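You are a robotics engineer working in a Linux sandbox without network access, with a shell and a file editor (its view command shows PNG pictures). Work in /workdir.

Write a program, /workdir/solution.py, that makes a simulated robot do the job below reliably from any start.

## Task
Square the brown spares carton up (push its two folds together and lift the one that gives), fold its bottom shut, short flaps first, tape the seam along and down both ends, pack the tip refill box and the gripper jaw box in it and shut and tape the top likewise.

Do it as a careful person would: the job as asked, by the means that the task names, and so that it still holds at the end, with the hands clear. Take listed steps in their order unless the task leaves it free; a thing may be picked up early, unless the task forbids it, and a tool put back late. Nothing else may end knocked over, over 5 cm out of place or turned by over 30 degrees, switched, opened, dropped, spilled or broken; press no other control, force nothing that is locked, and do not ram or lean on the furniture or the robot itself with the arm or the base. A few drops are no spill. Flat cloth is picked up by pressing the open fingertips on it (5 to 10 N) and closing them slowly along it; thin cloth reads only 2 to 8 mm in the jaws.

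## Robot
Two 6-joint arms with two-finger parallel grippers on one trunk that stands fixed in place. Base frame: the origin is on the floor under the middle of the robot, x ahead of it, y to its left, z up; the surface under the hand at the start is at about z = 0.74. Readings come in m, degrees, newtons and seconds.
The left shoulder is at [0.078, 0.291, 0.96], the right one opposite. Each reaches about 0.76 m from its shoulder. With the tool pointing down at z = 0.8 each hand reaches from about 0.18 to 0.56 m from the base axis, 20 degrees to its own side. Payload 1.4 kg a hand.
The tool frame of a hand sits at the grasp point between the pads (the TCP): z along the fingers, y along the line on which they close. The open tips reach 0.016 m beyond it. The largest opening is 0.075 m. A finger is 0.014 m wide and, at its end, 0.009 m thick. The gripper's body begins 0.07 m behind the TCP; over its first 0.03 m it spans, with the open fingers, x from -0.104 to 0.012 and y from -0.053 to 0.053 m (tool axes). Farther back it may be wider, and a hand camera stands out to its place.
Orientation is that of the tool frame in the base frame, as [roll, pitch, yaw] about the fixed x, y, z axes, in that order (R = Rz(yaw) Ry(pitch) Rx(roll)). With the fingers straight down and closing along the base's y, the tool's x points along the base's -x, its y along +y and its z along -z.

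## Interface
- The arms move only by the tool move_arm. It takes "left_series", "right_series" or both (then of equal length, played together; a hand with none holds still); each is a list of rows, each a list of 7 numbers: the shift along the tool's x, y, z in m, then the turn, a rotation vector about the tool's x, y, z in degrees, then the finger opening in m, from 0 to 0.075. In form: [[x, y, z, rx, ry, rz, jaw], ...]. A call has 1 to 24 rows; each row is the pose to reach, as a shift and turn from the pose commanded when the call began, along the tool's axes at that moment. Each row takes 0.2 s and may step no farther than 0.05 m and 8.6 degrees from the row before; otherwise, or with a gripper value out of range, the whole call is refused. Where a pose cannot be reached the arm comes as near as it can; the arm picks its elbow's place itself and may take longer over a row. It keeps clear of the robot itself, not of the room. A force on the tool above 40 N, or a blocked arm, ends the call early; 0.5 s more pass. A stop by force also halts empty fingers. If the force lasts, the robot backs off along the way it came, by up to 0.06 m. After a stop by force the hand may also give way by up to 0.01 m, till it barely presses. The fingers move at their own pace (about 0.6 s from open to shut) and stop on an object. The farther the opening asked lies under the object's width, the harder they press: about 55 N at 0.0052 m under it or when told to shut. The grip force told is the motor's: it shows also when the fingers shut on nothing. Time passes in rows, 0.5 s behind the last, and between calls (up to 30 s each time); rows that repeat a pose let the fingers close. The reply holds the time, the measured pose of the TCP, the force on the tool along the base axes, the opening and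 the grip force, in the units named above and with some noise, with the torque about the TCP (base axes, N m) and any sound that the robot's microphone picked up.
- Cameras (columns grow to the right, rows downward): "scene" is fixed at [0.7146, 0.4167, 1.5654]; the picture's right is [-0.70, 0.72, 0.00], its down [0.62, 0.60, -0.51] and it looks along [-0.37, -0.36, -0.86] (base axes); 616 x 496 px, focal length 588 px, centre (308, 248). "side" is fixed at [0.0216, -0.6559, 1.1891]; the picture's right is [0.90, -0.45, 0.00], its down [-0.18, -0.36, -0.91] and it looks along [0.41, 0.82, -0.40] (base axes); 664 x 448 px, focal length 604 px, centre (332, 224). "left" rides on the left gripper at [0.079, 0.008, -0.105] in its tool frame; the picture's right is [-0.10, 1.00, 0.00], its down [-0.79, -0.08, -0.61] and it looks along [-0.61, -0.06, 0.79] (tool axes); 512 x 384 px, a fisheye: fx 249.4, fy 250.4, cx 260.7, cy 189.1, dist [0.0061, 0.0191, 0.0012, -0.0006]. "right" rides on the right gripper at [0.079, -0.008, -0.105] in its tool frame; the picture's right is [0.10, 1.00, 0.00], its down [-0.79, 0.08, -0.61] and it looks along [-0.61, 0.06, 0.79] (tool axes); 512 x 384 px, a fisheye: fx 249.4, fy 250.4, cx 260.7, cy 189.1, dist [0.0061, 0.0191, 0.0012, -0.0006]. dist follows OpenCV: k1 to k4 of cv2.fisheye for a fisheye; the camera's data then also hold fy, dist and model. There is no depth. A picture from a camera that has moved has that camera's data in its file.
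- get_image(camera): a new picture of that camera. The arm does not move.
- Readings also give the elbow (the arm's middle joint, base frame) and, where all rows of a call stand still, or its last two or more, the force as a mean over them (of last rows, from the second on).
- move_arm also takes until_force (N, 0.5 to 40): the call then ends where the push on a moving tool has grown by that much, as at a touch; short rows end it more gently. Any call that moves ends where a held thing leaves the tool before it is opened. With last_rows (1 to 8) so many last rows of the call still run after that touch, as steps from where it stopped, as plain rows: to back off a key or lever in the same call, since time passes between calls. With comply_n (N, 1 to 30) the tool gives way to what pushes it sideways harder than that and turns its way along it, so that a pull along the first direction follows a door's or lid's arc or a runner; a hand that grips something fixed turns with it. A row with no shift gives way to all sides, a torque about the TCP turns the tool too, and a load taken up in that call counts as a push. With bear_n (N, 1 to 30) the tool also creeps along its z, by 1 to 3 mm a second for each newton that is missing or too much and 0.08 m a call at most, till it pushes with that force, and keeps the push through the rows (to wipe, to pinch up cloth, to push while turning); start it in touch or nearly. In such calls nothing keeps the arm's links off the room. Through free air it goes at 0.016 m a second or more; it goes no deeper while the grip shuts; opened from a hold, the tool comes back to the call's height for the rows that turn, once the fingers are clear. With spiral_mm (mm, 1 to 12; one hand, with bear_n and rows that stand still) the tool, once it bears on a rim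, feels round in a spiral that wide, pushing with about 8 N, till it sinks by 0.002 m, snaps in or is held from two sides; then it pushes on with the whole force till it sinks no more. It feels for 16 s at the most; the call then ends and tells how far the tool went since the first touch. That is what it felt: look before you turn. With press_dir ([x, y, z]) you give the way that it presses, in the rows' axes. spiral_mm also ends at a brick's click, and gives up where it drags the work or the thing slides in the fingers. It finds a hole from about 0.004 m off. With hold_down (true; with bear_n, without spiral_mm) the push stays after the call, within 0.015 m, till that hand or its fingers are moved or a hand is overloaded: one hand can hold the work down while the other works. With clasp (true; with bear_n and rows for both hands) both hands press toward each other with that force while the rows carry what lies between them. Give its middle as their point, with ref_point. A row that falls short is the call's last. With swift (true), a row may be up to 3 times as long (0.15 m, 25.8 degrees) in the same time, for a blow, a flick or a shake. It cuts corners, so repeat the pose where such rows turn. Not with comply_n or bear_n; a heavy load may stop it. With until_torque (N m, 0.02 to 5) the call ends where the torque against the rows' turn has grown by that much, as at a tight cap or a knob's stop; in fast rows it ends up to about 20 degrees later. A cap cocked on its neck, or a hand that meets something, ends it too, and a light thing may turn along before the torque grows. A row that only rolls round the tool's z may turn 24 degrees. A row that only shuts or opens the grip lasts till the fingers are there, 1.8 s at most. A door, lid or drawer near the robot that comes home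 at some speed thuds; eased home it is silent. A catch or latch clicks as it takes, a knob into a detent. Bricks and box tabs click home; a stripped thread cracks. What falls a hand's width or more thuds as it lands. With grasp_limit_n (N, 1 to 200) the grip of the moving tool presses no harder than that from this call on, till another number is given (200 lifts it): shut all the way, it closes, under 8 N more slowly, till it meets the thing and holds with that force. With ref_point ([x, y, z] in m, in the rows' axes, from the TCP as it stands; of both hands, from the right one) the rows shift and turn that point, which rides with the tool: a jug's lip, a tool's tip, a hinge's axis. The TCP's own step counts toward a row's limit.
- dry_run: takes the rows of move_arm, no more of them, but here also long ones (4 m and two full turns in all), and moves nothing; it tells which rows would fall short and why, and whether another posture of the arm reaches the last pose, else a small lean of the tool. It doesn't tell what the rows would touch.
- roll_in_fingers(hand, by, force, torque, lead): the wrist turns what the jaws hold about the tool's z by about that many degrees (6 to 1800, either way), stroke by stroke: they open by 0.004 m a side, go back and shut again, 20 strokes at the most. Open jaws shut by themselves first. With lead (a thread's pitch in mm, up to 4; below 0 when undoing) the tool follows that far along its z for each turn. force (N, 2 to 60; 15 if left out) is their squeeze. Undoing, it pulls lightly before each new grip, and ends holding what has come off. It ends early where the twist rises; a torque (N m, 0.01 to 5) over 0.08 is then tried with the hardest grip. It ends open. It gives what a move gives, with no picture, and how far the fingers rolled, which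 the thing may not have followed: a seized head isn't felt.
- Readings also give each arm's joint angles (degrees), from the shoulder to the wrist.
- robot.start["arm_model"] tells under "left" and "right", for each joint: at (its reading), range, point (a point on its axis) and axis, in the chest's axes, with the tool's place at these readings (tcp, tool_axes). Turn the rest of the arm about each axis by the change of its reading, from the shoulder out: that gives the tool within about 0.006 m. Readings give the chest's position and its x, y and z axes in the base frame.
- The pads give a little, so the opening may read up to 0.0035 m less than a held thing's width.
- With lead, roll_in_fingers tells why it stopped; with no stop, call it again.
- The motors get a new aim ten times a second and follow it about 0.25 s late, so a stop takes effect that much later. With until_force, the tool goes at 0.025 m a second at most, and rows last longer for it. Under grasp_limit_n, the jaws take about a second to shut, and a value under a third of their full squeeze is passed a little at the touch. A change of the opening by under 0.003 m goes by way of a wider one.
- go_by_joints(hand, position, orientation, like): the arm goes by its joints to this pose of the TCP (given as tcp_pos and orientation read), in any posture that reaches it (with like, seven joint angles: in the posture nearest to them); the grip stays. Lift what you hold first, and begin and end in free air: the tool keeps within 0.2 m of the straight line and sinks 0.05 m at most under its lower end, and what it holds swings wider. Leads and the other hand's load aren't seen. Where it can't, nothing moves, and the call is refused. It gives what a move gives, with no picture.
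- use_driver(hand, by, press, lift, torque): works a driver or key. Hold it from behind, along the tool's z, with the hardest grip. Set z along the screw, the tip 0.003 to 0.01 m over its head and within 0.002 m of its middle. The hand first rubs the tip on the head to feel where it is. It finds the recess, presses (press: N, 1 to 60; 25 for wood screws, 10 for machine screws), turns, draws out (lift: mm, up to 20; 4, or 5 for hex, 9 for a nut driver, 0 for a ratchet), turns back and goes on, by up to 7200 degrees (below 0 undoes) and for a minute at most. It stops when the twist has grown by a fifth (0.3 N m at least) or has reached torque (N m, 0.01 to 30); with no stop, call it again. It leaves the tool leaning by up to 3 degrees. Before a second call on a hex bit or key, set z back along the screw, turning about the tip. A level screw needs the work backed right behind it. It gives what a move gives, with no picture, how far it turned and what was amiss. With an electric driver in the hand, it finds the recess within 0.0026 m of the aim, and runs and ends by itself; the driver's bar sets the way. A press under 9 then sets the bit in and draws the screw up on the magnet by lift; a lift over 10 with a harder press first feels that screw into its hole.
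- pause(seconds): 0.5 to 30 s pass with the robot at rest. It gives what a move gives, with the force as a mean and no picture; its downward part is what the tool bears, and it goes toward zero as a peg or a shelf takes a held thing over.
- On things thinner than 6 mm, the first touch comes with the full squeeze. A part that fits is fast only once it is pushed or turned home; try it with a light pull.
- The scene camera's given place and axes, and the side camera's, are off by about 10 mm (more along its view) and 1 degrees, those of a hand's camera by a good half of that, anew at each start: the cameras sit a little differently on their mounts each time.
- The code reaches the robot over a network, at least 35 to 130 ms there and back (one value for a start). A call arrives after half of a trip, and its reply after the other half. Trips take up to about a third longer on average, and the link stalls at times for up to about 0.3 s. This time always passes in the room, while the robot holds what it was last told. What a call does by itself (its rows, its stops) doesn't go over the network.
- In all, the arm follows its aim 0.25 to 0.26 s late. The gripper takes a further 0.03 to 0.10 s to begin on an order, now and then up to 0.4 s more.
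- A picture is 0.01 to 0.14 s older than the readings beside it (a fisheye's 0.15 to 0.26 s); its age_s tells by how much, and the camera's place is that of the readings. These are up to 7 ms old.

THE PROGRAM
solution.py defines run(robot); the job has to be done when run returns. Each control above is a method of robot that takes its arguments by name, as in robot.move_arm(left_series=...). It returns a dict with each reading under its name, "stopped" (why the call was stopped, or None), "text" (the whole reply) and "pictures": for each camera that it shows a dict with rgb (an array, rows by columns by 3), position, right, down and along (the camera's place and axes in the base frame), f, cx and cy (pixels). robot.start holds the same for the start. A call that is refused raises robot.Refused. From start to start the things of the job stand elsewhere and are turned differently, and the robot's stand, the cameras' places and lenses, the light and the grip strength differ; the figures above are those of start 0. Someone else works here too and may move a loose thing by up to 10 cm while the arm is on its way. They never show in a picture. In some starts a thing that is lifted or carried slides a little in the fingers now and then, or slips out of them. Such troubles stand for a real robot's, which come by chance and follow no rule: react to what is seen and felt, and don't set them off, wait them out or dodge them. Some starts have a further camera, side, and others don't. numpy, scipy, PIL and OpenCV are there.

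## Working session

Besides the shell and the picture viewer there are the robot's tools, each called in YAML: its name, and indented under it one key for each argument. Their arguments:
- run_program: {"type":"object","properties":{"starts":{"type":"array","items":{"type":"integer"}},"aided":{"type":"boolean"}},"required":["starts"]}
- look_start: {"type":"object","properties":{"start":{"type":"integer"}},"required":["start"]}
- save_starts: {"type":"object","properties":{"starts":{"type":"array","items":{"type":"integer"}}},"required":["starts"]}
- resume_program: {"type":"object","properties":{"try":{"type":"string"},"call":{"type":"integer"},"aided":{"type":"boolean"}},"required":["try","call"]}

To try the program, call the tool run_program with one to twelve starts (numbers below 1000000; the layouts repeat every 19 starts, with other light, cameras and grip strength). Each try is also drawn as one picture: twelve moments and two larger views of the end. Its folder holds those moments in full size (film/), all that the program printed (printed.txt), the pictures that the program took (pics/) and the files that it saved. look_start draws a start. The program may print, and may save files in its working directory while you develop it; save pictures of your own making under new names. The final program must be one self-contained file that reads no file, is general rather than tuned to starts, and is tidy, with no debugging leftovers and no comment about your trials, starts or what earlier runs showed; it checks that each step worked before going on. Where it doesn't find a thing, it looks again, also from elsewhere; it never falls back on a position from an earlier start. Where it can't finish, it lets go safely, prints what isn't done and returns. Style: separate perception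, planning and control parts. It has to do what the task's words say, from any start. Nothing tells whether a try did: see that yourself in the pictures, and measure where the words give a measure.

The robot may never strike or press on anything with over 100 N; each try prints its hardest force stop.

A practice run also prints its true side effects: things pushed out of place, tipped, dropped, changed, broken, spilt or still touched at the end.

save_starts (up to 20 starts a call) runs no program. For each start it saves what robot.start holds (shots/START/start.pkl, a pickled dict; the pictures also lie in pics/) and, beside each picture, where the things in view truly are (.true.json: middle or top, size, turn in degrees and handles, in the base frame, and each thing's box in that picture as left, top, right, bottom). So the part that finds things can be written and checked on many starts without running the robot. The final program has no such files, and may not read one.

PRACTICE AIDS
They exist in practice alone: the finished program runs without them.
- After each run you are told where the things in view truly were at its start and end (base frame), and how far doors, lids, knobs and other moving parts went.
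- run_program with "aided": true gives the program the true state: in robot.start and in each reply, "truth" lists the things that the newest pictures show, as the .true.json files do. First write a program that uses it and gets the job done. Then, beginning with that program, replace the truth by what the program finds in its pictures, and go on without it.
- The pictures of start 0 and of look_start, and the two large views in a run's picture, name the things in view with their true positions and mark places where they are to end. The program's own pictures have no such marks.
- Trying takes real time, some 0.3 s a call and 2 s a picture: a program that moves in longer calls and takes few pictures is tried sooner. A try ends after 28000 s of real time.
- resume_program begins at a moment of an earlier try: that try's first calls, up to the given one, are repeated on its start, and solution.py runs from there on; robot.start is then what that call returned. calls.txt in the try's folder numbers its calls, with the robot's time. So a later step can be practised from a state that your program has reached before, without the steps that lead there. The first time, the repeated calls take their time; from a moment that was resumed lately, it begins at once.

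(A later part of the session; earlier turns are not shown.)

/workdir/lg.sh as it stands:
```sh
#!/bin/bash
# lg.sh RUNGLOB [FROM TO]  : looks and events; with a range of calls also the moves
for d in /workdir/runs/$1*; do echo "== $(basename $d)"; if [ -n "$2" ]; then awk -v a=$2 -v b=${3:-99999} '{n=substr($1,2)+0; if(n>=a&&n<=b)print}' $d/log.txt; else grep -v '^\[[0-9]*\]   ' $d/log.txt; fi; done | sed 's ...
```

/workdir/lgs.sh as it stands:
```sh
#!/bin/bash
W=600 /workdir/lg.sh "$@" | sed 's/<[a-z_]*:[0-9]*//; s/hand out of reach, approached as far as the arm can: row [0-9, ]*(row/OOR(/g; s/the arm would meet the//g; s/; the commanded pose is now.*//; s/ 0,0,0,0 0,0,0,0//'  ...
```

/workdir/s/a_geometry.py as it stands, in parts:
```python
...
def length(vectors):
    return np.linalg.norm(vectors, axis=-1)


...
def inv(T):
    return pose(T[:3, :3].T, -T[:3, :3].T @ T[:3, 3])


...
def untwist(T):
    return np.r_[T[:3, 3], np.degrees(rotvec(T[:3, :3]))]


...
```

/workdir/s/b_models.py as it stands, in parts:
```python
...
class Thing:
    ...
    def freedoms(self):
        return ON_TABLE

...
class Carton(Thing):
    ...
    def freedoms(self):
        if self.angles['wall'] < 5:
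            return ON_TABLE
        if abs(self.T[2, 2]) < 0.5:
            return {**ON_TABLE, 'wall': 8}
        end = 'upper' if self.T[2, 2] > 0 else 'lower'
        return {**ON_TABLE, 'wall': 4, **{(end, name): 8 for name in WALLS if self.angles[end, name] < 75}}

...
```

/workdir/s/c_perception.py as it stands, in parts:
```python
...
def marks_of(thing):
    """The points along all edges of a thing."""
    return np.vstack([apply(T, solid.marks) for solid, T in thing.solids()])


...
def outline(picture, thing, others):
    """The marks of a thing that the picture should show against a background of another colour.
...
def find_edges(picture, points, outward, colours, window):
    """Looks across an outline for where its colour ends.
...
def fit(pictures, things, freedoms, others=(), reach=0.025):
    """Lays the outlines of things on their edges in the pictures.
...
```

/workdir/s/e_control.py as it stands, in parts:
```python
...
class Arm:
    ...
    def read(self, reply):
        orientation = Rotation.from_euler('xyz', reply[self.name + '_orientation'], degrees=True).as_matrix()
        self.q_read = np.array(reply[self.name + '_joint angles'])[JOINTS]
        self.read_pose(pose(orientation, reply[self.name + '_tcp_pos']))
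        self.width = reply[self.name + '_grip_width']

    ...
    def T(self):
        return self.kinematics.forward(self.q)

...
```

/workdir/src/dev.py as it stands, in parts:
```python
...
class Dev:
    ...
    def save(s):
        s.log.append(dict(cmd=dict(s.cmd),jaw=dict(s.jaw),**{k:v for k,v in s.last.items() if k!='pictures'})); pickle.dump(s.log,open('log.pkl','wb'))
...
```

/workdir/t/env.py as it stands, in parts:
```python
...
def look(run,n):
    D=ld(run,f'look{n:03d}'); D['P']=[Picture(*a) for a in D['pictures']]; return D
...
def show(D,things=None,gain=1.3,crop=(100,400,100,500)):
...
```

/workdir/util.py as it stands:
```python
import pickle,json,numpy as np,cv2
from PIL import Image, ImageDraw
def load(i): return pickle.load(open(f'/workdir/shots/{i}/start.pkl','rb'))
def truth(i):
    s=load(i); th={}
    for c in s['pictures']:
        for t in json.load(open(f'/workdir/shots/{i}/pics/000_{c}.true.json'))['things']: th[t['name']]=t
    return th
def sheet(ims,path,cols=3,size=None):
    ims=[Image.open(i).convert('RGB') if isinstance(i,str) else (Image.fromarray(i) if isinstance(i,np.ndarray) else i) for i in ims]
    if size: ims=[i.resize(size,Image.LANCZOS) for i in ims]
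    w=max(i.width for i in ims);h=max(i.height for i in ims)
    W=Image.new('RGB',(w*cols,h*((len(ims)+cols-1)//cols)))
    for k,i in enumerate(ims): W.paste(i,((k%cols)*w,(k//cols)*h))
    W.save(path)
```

View /workdir/tmp/a.png

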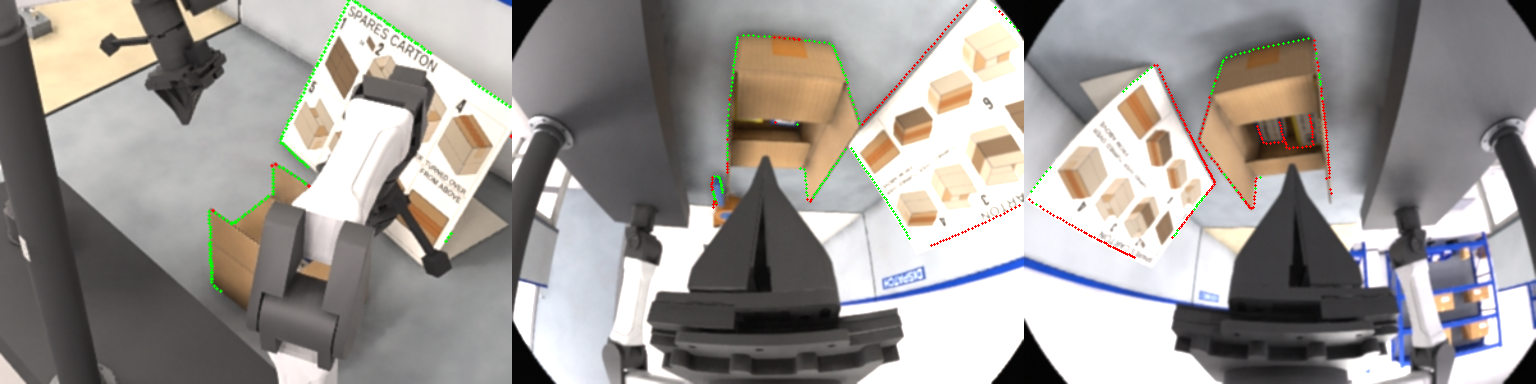

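```bash
cd /workdir; export OMP_NUM_THREADS=1; python3 - <<'E'
exec(open('t/env.py').read())
ims=[]
for run,n in (('064_start3',52),('064_start6',44)):
    D=look(run,n); show(D,[D['true']]); ims.append(np.array(Image.open('tmp/a.png')))
    for p in D['P']:
        r=fit([p],D['guesses'],[D['guesses'][0].freedoms()],D['others']); print(r.found,r.expected)
Image.fromarray(np.vstack([i[:384] for i in ims])).save('tmp/a.png')
E
```

```text
[22] [42.]
[22] [37.]
[34] [40.]
[8] [35.]
```

View /workdir/tmp/a.png

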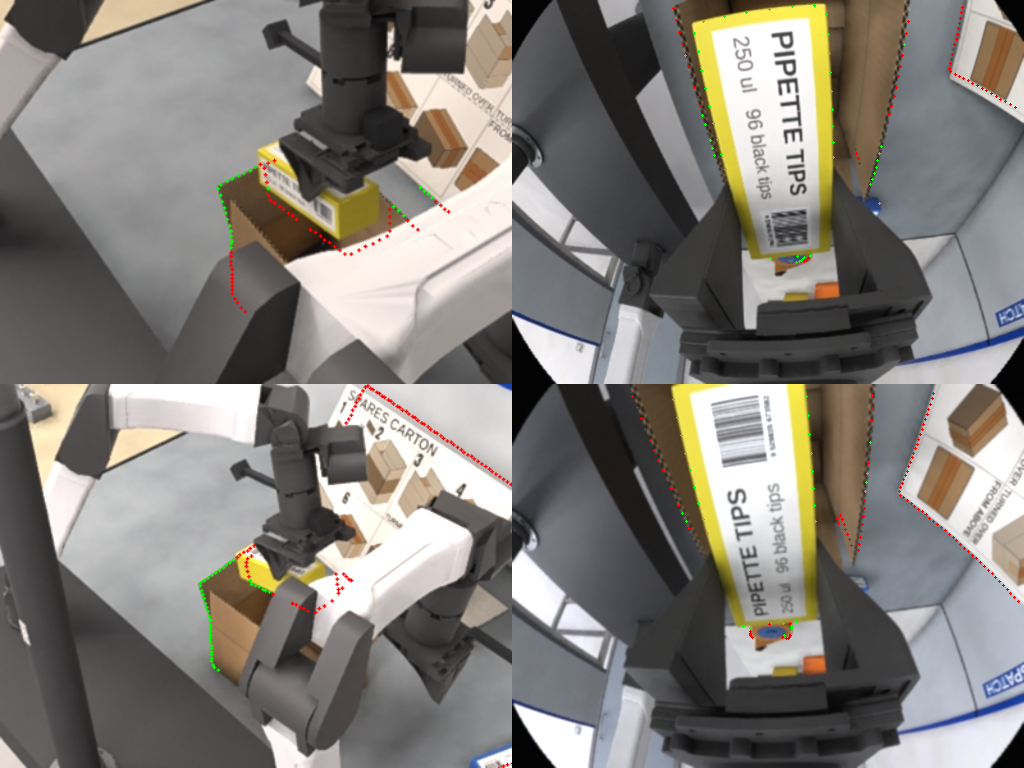

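```bash
cd /workdir; C=200 ./lgs.sh 064_start5 138 250 | grep -v "view:\|approach" | cut -c1-190
```

```text
== 064_start5
[138] L14 confirm:75 carton seen 229/240 s1.9 1s [358 -8 746] y-90 up0.0 w2 err [-2 0 0] 0.3
[139] push_folds:337 l e[2 -3 2] w0 F[0 0 0] r e[-2 1 -1] w0 F[0 0 1] 
[140] push_folds:338 l e[-3 0 -3] w0 F[0 1 5] r e[-3 2 -2] w0 F[0 0 1] 
[141] push_folds:341 l e[-2 -1 -2] w0 F[-2 6 1] r e[-4 5 0] w0 F[2 -4 1] | [361 -7 746] y-91 r90 p0 w2 0,-0,0,0
[142] push_folds:348 l e[-2 -1 0] w0 F[-2 10 6] r e[-4 3 1] w0 F[-1 -10 6] | [361 -7 746] y-91 r90 p-0 w2 0,-0,0,0
[143] push_folds:353 l e[5 -30 2] w0 F[-2 2 1] r e[-3 27 12] w0 F[0 1 -1] | [362 -39 746] y-93 r90 p-0 w2 0,-0,0,0
[144] push_folds:360 l e[7 -24 1] w0 F[-1 0 0] r e[-1 21 10] w0 F[0 -1 -1] | [362 -39 746] y-93 r90 p0 w2 0,-0,0,0
[145] push_folds:360 l e[7 -21 1] w0 F[0 -1 2] r e[-2 15 6] w0 F[0 0 -2] 
[146] push_folds:360 l e[3 -11 0] w0 F[0 0 0] r e[0 15 3] w0 F[-1 0 -2] 
[147] push_folds:360 l e[0 -8 0] w0 F[0 1 2] r e[-4 12 -1] w0 F[-3 0 -1] 
[148] push_folds:360 l e[2 -6 0] w0 F[-2 0 1] r e[-2 1 -18] w0 F[-2 -1 0] 
[149] push_folds:363 l e[4 1 -2] w0 F[1 1 -1] 
[150] push_folds:365 r e[-5 -11 -22] w0 F[-2 -2 0] 
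[151] push_folds:365 r e[-3 -8 -16] w0 F[-2 -2 0] 
[152] push_folds:365 r e[-4 -9 -17] w0 F[-3 -2 -1] 
[154] push_folds:368 r e[-9 -12 -22] w0 F[2 1 0] 
[155] push_folds:368 r e[-7 -9 -15] w0 F[1 0 0] 
[156] push_folds:369 r e[-2 0 -2] w0 F[-1 1 -1] 
[161] L15 find:65 carton seen 382/383 s2.1 5s [366 -40 746] y-92 up0.0 w2 err [4 -1 0] 0.1
[161] INTERRUPTED square_up:288 the carton did not open
[163] back_off:216 l e[-3 2 -1] w0 F[2 0 0] r e[0 -4 3] w0 F[1 1 1] 
[170] L16 confirm:75 carton seen 268/272 s1.8 1s [361 -38 746] y-92 up0.0 w2 err [-1 1 0] 0.3
[171] drag:298 l e[-4 0 -2] w0 F[1 2 5] r e[-2 -3 -1] w0 F[0 -1 11] | [362 -40 746] y-93 r90 p-0 w2 0,-0,0,0
[172] drag:301 l e[-3 -14 -1] w0 F[1 -4 3] r e[0 -16 0] w0 F[-1 -2 8] | [363 -14 746] y-91 r90 p-0 w2 0,-0,0,0
[173] drag:302 l e[-1 -5 1] w0 F[-1 0 0] r e[5 -4 -2] w0 F[1 0 -1] | [363 -11 746] y-92 r90 p0 w2 0,-0,0,0
[178] L17 find:65 carton seen 381/386 s1.9 1s [365 -11 746] y-91 up0.0 w2 err [1 0 0] 0.4
[186] L18 confirm:75 carton seen 219/233 s2.0 1s [360 -9 746] y-91 up0.0 w2 err [-3 3 0] 0.1
[187] push_folds:337 l e[2 -3 1] w0 F[0 0 0] r e[-2 1 1] w0 F[-1 0 1] 
[188] push_folds:338 l e[-3 -2 -4] w0 F[0 2 7] r e[-3 0 -2] w0 F[-1 -1 1] 
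[189] push_folds:341 l e[-2 -1 -2] w0 F[-2 5 1] r e[-5 5 0] w0 F[1 -5 0] | [363 -10 746] y-92 r90 p0 w2 0,-0,0,0
[190] push_folds:348 l e[-1 -2 0] w0 F[-2 10 6] r e[-5 3 1] w0 F[0 -10 6] | [363 -11 746] y-92 r90 p-0 w2 0,-0,0,0
[191] push_folds:353 l e[5 -32 2] w0 F[-2 1 0] r e[-7 26 12] w0 F[0 0 -1] | [363 -46 746] y-94 r90 p-0 w2 0,0,0,0
[192] push_folds:360 l e[5 -29 1] w0 F[2 -2 2] r e[-1 21 9] w0 F[-1 -1 -1] | [364 -47 746] y-94 r90 p0 w2 0,0,0,0
[193] push_folds:360 l e[6 -26 1] w0 F[2 -2 2] r e[-1 16 6] w0 F[0 0 0] 
[194] push_folds:360 l e[3 -12 0] w0 F[1 0 0] r e[0 15 3] w0 F[0 0 -1] 
[195] push_folds:360 l e[-1 -8 0] w0 F[-1 0 2] r e[-3 10 -2] w0 F[-3 -1 0] 
[196] push_folds:360 l e[1 -6 -1] w0 F[-2 0 2] r e[-3 1 -18] w0 F[-2 -1 0] 
[197] push_folds:363 l e[4 1 -3] w0 F[0 1 -1] 
[198] push_folds:365 r e[-5 -11 -22] w0 F[-3 0 0] 
[199] push_folds:365 r e[-3 -8 -16] w0 F[-3 -2 0] 
[200] push_folds:365 r e[-4 -10 -17] w0 F[-2 -3 0] 
[202] push_folds:368 r e[-9 -13 -21] w0 F[2 2 0] 
[203] push_folds:368 r e[-8 -9 -16] w0 F[2 1 0] 
[204] push_folds:369 r e[-3 0 -2] w0 F[0 1 -1] 
[209] L19 find:65 carton seen 368/369 s2.1 5s [368 -47 746] y-94 up0.0 w2 err [5 -1 0] 0.7
[209] INTERRUPTED square_up:288 the carton did not open
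[211] back_off:216 l e[-3 2 -1] w0 F[0 1 0] r e[3 -1 10] w0 F[2 0 1] 
[219] L20 confirm:75 carton seen 270/278 s1.8 1s [363 -45 746] y-94 up0.0 w2 err [0 1 0] 0.8
[220] drag:298 l e[-3 -1 -2] w0 F[1 1 8] r e[-3 -5 -1] w0 F[-2 -1 13] | [364 -47 746] y-94 r90 p-0 w2 0,0,0,0
[221] drag:301 l e[-1 -14 -1] w0 F[1 -3 4] r e[0 -16 -1] w0 F[-3 -2 9] | [363 -12 746] y-91 r90 p-0 w2 0,0,0,0
[222] drag:302 l e[-1 -4 1] w0 F[-1 0 -1] r e[4 -4 -3] w0 F[0 -1 0] | [363 -7 746] y-92 r90 p0 w2 0,0,0,0
[227] L21 find:65 carton seen 380/383 s1.9 2s [365 -7 746] y-92 up0.0 w2 err [1 1 0] 0.5
[236] L22 confirm:75 carton seen 234/243 s1.9 1s [359 -7 746] y-92 up0.0 w2 err [-4 1 0] 0.5
[237] push_folds:337 l e[1 0 0] w0 F[0 0 1] r e[-3 1 0] w0 F[-1 1 1] 
[238] push_folds:338 l e[-2 3 -3] w0 F[0 2 8] r e[-3 1 -3] w0 F[1 0 1] 
[239] push_folds:341 l e[-1 2 -2] w0 F[-2 6 4] r e[-5 8 -1] w0 F[0 -3 0] | [363 0 746] y-93 r90 p0 w2 0,0,0,0
[240] push_folds:348 l e[-1 -1 0] w0 F[-2 6 8] r e[-4 2 -2] w0 F[-1 -9 5] | [363 -1 746] y-93 r90 p0 w2 0,0,0,0
[241] push_folds:353 l e[-1 0 0] w0 F[-2 9 8] r e[-4 2 1] w0 F[0 -10 -1] | [361 1 761] y-93 r90 p5 w2 0,0,0,0
[242] push_folds:353 l e[0 -2 0] w0 F[-2 14 9] r e[-3 5 3] w0 F[-1 -15 0] | [361 1 762] y-93 r90 p5 w2 0,0,0,0
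[243] push_folds:353 l e[0 -4 0] w0 F[0 17 8] r e[-2 6 4] w0 F[-2 -17 -1] 
[244] push_folds:353 l e[0 -5 1] w0 F[0 22 10] r e[-1 11 7] w0 F[0 -18 1] | [362 3 763] y-93 r90 p0 w16 0,0,0,0
[245] push_folds:353 l e[0 -7 1] w0 F[-1 23 9] r e[-1 14 11] w0 F[-1 -22 3] | [362 4 765] y-93 r90 p-0 w18 0,0,0,0
[246] push_folds:353 l e[1 -8 1] w0 F[0 27 10] r e[-1 15 12] w0 F[-1 -25 4] | [362 4 765] y-93 r90 p0 w18 0,0,0,0
[247] push_folds:360 l e[1 2 0] w0 F[-1 5 4] r e[2 13 7] w0 F[-1 -5 -2] | [364 10 783] y-93 r90 p1 w32 0,0,0,0
[248] push_folds:360 l e[-1 2 0] w0 F[-1 3 4] r e[-1 5 4] w0 F[0 -4 -1] | [362 17 796] y-93 r90 p3 w39 0,0,0,0
[249] push_folds:360 l e[-1 3 -1] w0 F[1 4 5] r e[-1 5 -1] w0 F[1 -3 -1] | [363 37 808] y-93 r90 p-0 w63 0,0,0,0
[250] push_folds:360 l e[-1 4 -1] w0 F[-2 5 5] r e[-1 6 -1] w0 F[-2 -3 1] | [364 63 816] y-94 r90 p-2 w85 0,0,0,0
```

```bash
cd /workdir; export OMP_NUM_THREADS=1; python3 - <<'E'
exec(open('t/env.py').read())
for run in ('064_start3','064_start6','064_start5','064_start8'):
  for n in (1,2,3,4):
    D=look(run,n); c=look(run,3)['thing']
    for p in D['P']:
        if p.fisheye is None:
            r=fit([p],[c],[{}],reach=0.04); print(run,n,r.found,r.expected, untwist(inv(p.T)@r.cameras[0])*[1e3,1e3,1e3,1,1,1])
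for run,n in (('064_start3',52),('064_start6',44)):
    D=look(run,n); p=D['P'][1]; t=D['true']; nn,o,c=outline(p,t,D['others']); M=marks_of(t)
    print(length(M[nn]-p.T[:3,3]).mean()); print(find_edges(p,M[nn],o,c,14)[0])
E
```

```text
064_start3 1 [89] [89.] [  3.9   6.3 -14.6   0.2   0.4  -0. ]
064_start3 2 [69] [76.] [  5.    0.2 -16.   -0.1   0.3  -0. ]
064_start3 3 [67] [75.] [  4.5   0.1 -15.8  -0.1   0.4  -0.1]
064_start3 4 [93] [96.] [  1.9   9.7 -13.5   0.3   0.5  -0. ]
064_start3 4 [58] [66.] [  3.9   0.9 -13.   -0.1   0.4  -0. ]
064_start6 1 [51] [51.] [-2.4  6.3 -0.2 -0.3  0.4  0.8]
064_start6 2 [52] [55.] [-2.9  7.2 -0.2 -0.2  0.4  0.8]
064_start6 3 [34] [34.] [ 0.7  1.  -0.1 -0.4  0.3  0.6]
064_start6 4 [44] [44.] [-0.8  3.5 -0.2 -0.4  0.3  0.7]
064_start6 4 [42] [42.] [-0.7  3.2 -0.2 -0.4  0.3  0.7]
064_start5 1 [114] [123.] [  0.8  -0.9 -14.9  -1.1   1.    0.7]
064_start5 2 [127] [135.] [  0.6  -0.8 -14.7  -1.1   1.    0.7]
064_start5 3 [126] [135.] [  0.8  -0.7 -14.9  -1.1   1.    0.7]
064_start5 4 [54] [62.] [ 2.3 -2.3  1.2  0.2  0.3 -0. ]
064_start5 4 [133] [135.] [ 2.4 -3.5  3.2  0.1  0.3 -0. ]
064_start8 1 [148] [159.] [ -1.9  -3.4 -27.9   0.6   0.2   0.4]
064_start8 2 [147] [159.] [ -1.6  -3.7 -27.9   0.6   0.2   0.4]
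064_start8 3 [147] [159.] [ -2.   -3.6 -27.6   0.6   0.2   0.4]
064_start8 4 [138] [158.] [ 2.6  1.3 -4.  -0.1  0.1 -0.5]
064_start8 4 [96] [114.] [ 1.9  1.6 -2.2 -0.1  0.1 -0.4]
0.22443522734104326
[  nan   nan   6.8   1.4   nan   nan   0.9   1.6   nan  -7.8 -13.  -12.9 -12.  -11.4   nan   nan   nan   nan   nan   nan  -9.   -9.4   nan   nan   nan   nan   nan   nan   nan   nan   nan
  12.2  12.2  11.7  11.2  11.1  10.7   nan   nan -10.2]
0.19761784700538382
[  nan   nan   nan   nan -10.9 -13.3   nan   nan -12.3   nan   nan -12.5   nan   nan   nan   nan   nan   nan  10.5   nan   nan   nan   nan   nan   nan   nan   nan   nan  11.   10.3   9.8
   9.8   nan   nan   nan]
```

```bash
cd /workdir; for r in 062_start3 062_start5 062_start6 062_start8 064_start3 064_start6 064_start8; do echo $r; C=200 ./lgs.sh $r 0 400 | grep "push_folds" | grep -v " L[0-9]" | sed -n 2,7p | cut -c1-150; done
```

```text
062_start3
062_start5
[127] push_folds:329 l e[-4 -2 -3] w0 F[1 3 7] r e[-3 1 -2] w0 F[0 -1 1] 
[128] push_folds:332 l e[-3 0 -2] w0 F[-2 6 2] r e[-3 5 -1] w0 F[0 -4 1] | [348 1 746] y-90 r90 p0 w2 0,-0,0,0
[129] push_folds:339 l e[-3 -1 0] w0 F[-2 9 7] r e[-3 2 -1] w0 F[0 -10 5] | [348 1 746] y-90 r90 p-0 w2 0,-0,0,0
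[130] push_folds:344 l e[-3 0 0] w0 F[-2 10 5] r e[-2 1 1] w0 F[0 -8 -2] | [346 2 761] y-91 r90 p5 w2 0,-0,0,0
[131] push_folds:344 l e[-2 -3 0] w0 F[-2 17 8] r e[-1 4 2] w0 F[0 -14 -1] 
[132] push_folds:344 l e[-2 -5 1] w0 F[-2 20 7] r e[-1 8 5] w0 F[0 -17 1] | [347 4 762] y-91 r90 p0 w16 0,-0,0,0
062_start6
[136] push_folds:329 l e[-5 0 -3] w0 F[1 3 4] r e[-4 0 -3] w0 F[1 -2 3] 
[137] push_folds:332 l e[-5 -2 -2] w0 F[-2 6 2] r e[-4 3 -2] w0 F[1 -5 1] | [347 6 746] y-92 r90 p0 w2 0,-0,0,0
[138] push_folds:339 l e[-5 -1 0] w0 F[-2 10 8] r e[-5 1 0] w0 F[0 -12 8] 
[139] push_folds:344 l e[-5 0 0] w0 F[-1 10 7] r e[-3 3 3] w0 F[0 -7 -1] | [346 7 762] y-93 r90 p5 w2 0,-0,0,0
[140] push_folds:344 l e[-5 -3 1] w0 F[-1 16 8] r e[-2 5 5] w0 F[-1 -15 0] 
[141] push_folds:344 l e[-5 -5 1] w0 F[-1 20 8] r e[-3 6 5] w0 F[0 -19 0] 
062_start8
[144] push_folds:329 l e[-3 4 -3] w0 F[0 1 6] r e[-2 1 -4] w0 F[0 -1 1] 
[145] push_folds:332 l e[-1 2 -2] w0 F[-2 5 2] r e[-4 7 -1] w0 F[1 -3 1] | [356 17 746] y-88 r90 p0 w2 0,0,0,0
[146] push_folds:339 l e[-1 -1 0] w0 F[-2 7 9] r e[-4 2 0] w0 F[1 -10 8] 
[147] push_folds:344 l e[-1 1 0] w0 F[-2 10 7] r e[-3 2 2] w0 F[1 -9 -1] | [354 18 761] y-89 r90 p5 w2 0,0,0,0
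[148] push_folds:344 l e[-1 -1 0] w0 F[-2 13 8] r e[-3 7 4] w0 F[0 -13 1] | [354 20 762] y-89 r90 p-0 w15 0,0,0,0
[149] push_folds:344 l e[0 -3 1] w0 F[-2 18 9] r e[-2 9 7] w0 F[1 -16 1] | [354 20 763] y-89 r90 p-0 w16 0,0,0,0
064_start3
[185] push_folds:338 l e[-2 0 -3] w0 F[0 2 8] r e[-3 0 -3] w0 F[1 -3 5] 
[186] push_folds:341 l e[-2 4 -1] w0 F[0 6 4] r e[-4 5 -1] w0 F[-1 -4 1] | [361 -5 746] y-95 r90 p0 w2 0,0,0,0
[187] push_folds:348 l e[-2 -1 0] w0 F[0 7 9] r e[-5 2 0] w0 F[0 -10 9] 
[188] push_folds:353 l e[-2 0 0] w0 F[0 8 8] r e[-3 3 2] w0 F[-1 -8 -2] | [359 -4 761] y-95 r90 p5 w2 0,0,0,0
[189] push_folds:353 l e[-3 -2 0] w0 F[-1 15 9] r e[-3 6 4] w0 F[0 -14 0] | [360 -4 761] y-95 r90 p5 w2 0,0,0,0
[190] push_folds:353 l e[-3 -4 1] w0 F[0 17 9] r e[-2 10 7] w0 F[-1 -16 0] | [360 -2 762] y-95 r90 p0 w16 0,0,0,0
064_start6
[148] push_folds:338 l e[-4 0 -3] w0 F[0 3 6] r e[-2 -1 -3] w0 F[1 -2 3] 
[149] push_folds:341 l e[-4 1 -2] w0 F[-2 6 3] r e[-5 4 -1] w0 F[1 -5 0] | [360 -2 746] y-92 r90 p0 w2 0,-0,0,0
[150] push_folds:348 l e[-4 -1 0] w0 F[-2 9 8] r e[-5 1 0] w0 F[1 -10 8] 
[151] push_folds:353 l e[-3 0 0] w0 F[-1 10 7] r e[-4 3 3] w0 F[0 -7 -1] | [357 0 761] y-93 r90 p5 w2 0,-0,0,0
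[152] push_folds:353 l e[-3 -3 0] w0 F[0 16 8] r e[-5 5 3] w0 F[-1 -14 -1] 
[153] push_folds:353 l e[-3 -5 1] w0 F[-1 20 7] r e[-4 9 5] w0 F[0 -16 0] | [358 1 762] y-93 r90 p0 w16 0,-0,0,0
064_start8
[173] push_folds:338 l e[-2 5 -3] w0 F[1 2 9] r e[-5 3 -3] w0 F[0 -1 1] 
[174] push_folds:341 l e[-1 6 -2] w0 F[-1 6 3] r e[-6 11 -1] w0 F[0 -3 2] | [370 14 746] y-90 r90 p0 w2 0,0,0,0
[175] push_folds:348 l e[-1 -2 0] w0 F[-1 6 10] r e[-6 2 0] w0 F[0 -10 7] 
[176] push_folds:353 l e[-1 0 0] w0 F[-2 8 8] r e[-7 2 0] w0 F[0 -9 -2] | [367 16 761] y-91 r90 p5 w2 0,0,0,0
[177] push_folds:353 l e[-1 -1 0] w0 F[-2 15 8] r e[-7 7 2] w0 F[0 -14 0] | [366 17 761] y-91 r90 p-0 w14 0,0,0,0
[178] push_folds:353 l e[-1 -3 0] w0 F[-1 16 10] r e[-7 9 4] w0 F[0 -17 1] | [366 18 762] y-91 r90 p0 w15 0,0,0,0
```

```bash
cd /workdir; export OMP_NUM_THREADS=1; cat t/unroll.py; python3 t/unroll.py 064_start3; cp tmp/a.png tmp/b.png;  python3 t/unroll.py 064_start8
```

```text
exec(open('/workdir/t/env.py').read())
def unroll(D):
  C=D['thing']; r=fit(D['P'],[C],[ON_TABLE],D['others']); C=r.things[0]; rim=C.rim()
  s=np.arange(-0.2,0.2,0.0005); a=np.arange(-0.05,0.05,0.0005); S,A=np.meshgrid(s,a); sh=A*cos(C.angles['wall'])
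  W=apply(rim,np.stack([np.clip(S,-0.109,0.109)+sh,A,BOARD-np.maximum(abs(S)-0.109,0)],-1).reshape(-1,3))
  N=np.where((abs(S)>0.109).reshape(-1,1),np.sign(S).reshape(-1,1)*rim[:3,0],Z); best=np.zeros(S.shape); out=np.zeros((*S.shape,3))
  for p,T in zip(D['P'],r.cameras):
    p.T=T; q=(in_view(p,W,C.solids())*(unit(p.T[:3,3]-W)*N).sum(1)).reshape(S.shape); q=q.mean(0,keepdims=True)*(q>0)
    im=sample(p.rgb,p.project(W).reshape(*S.shape,2))*1.2; out=np.where((q>best)[...,None],im,out); best=np.maximum(best,q)
  return np.clip(out,0,255).astype(np.uint8)
ims=[]
for a in sys.argv[1:]:
  for d in sorted(glob.glob(f'/workdir/runs/{a}*')):
    L=open(d+'/log.txt').read().split('\n')
    for i,l in enumerate(L):
      if re.match(r'\[\d+\] tape \[',l) and not(i+1<len(L) and any(re.match(r'\[\d+\] tape \[',x) for x in L[i+1:i+5])):
        n=int(re.search(r' L(\d+) ',L[i-1]).group(1)); im=cv2.resize(unroll(look(d.split('/')[-1],n)),(520,130),interpolation=cv2.INTER_AREA); cv2.putText(im,d.split('/')[-1]+f' L{n}',(3,12),0,0.45,(0,255,255),1); ims.append(im)
while len(ims)%3 and len(ims)>3: ims.append(ims[0]*0)
Image.fromarray(np.vstack([np.hstack(ims[i:i+3]) for i in range(0,len(ims),3)])).save('/workdir/tmp/a.png')
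```

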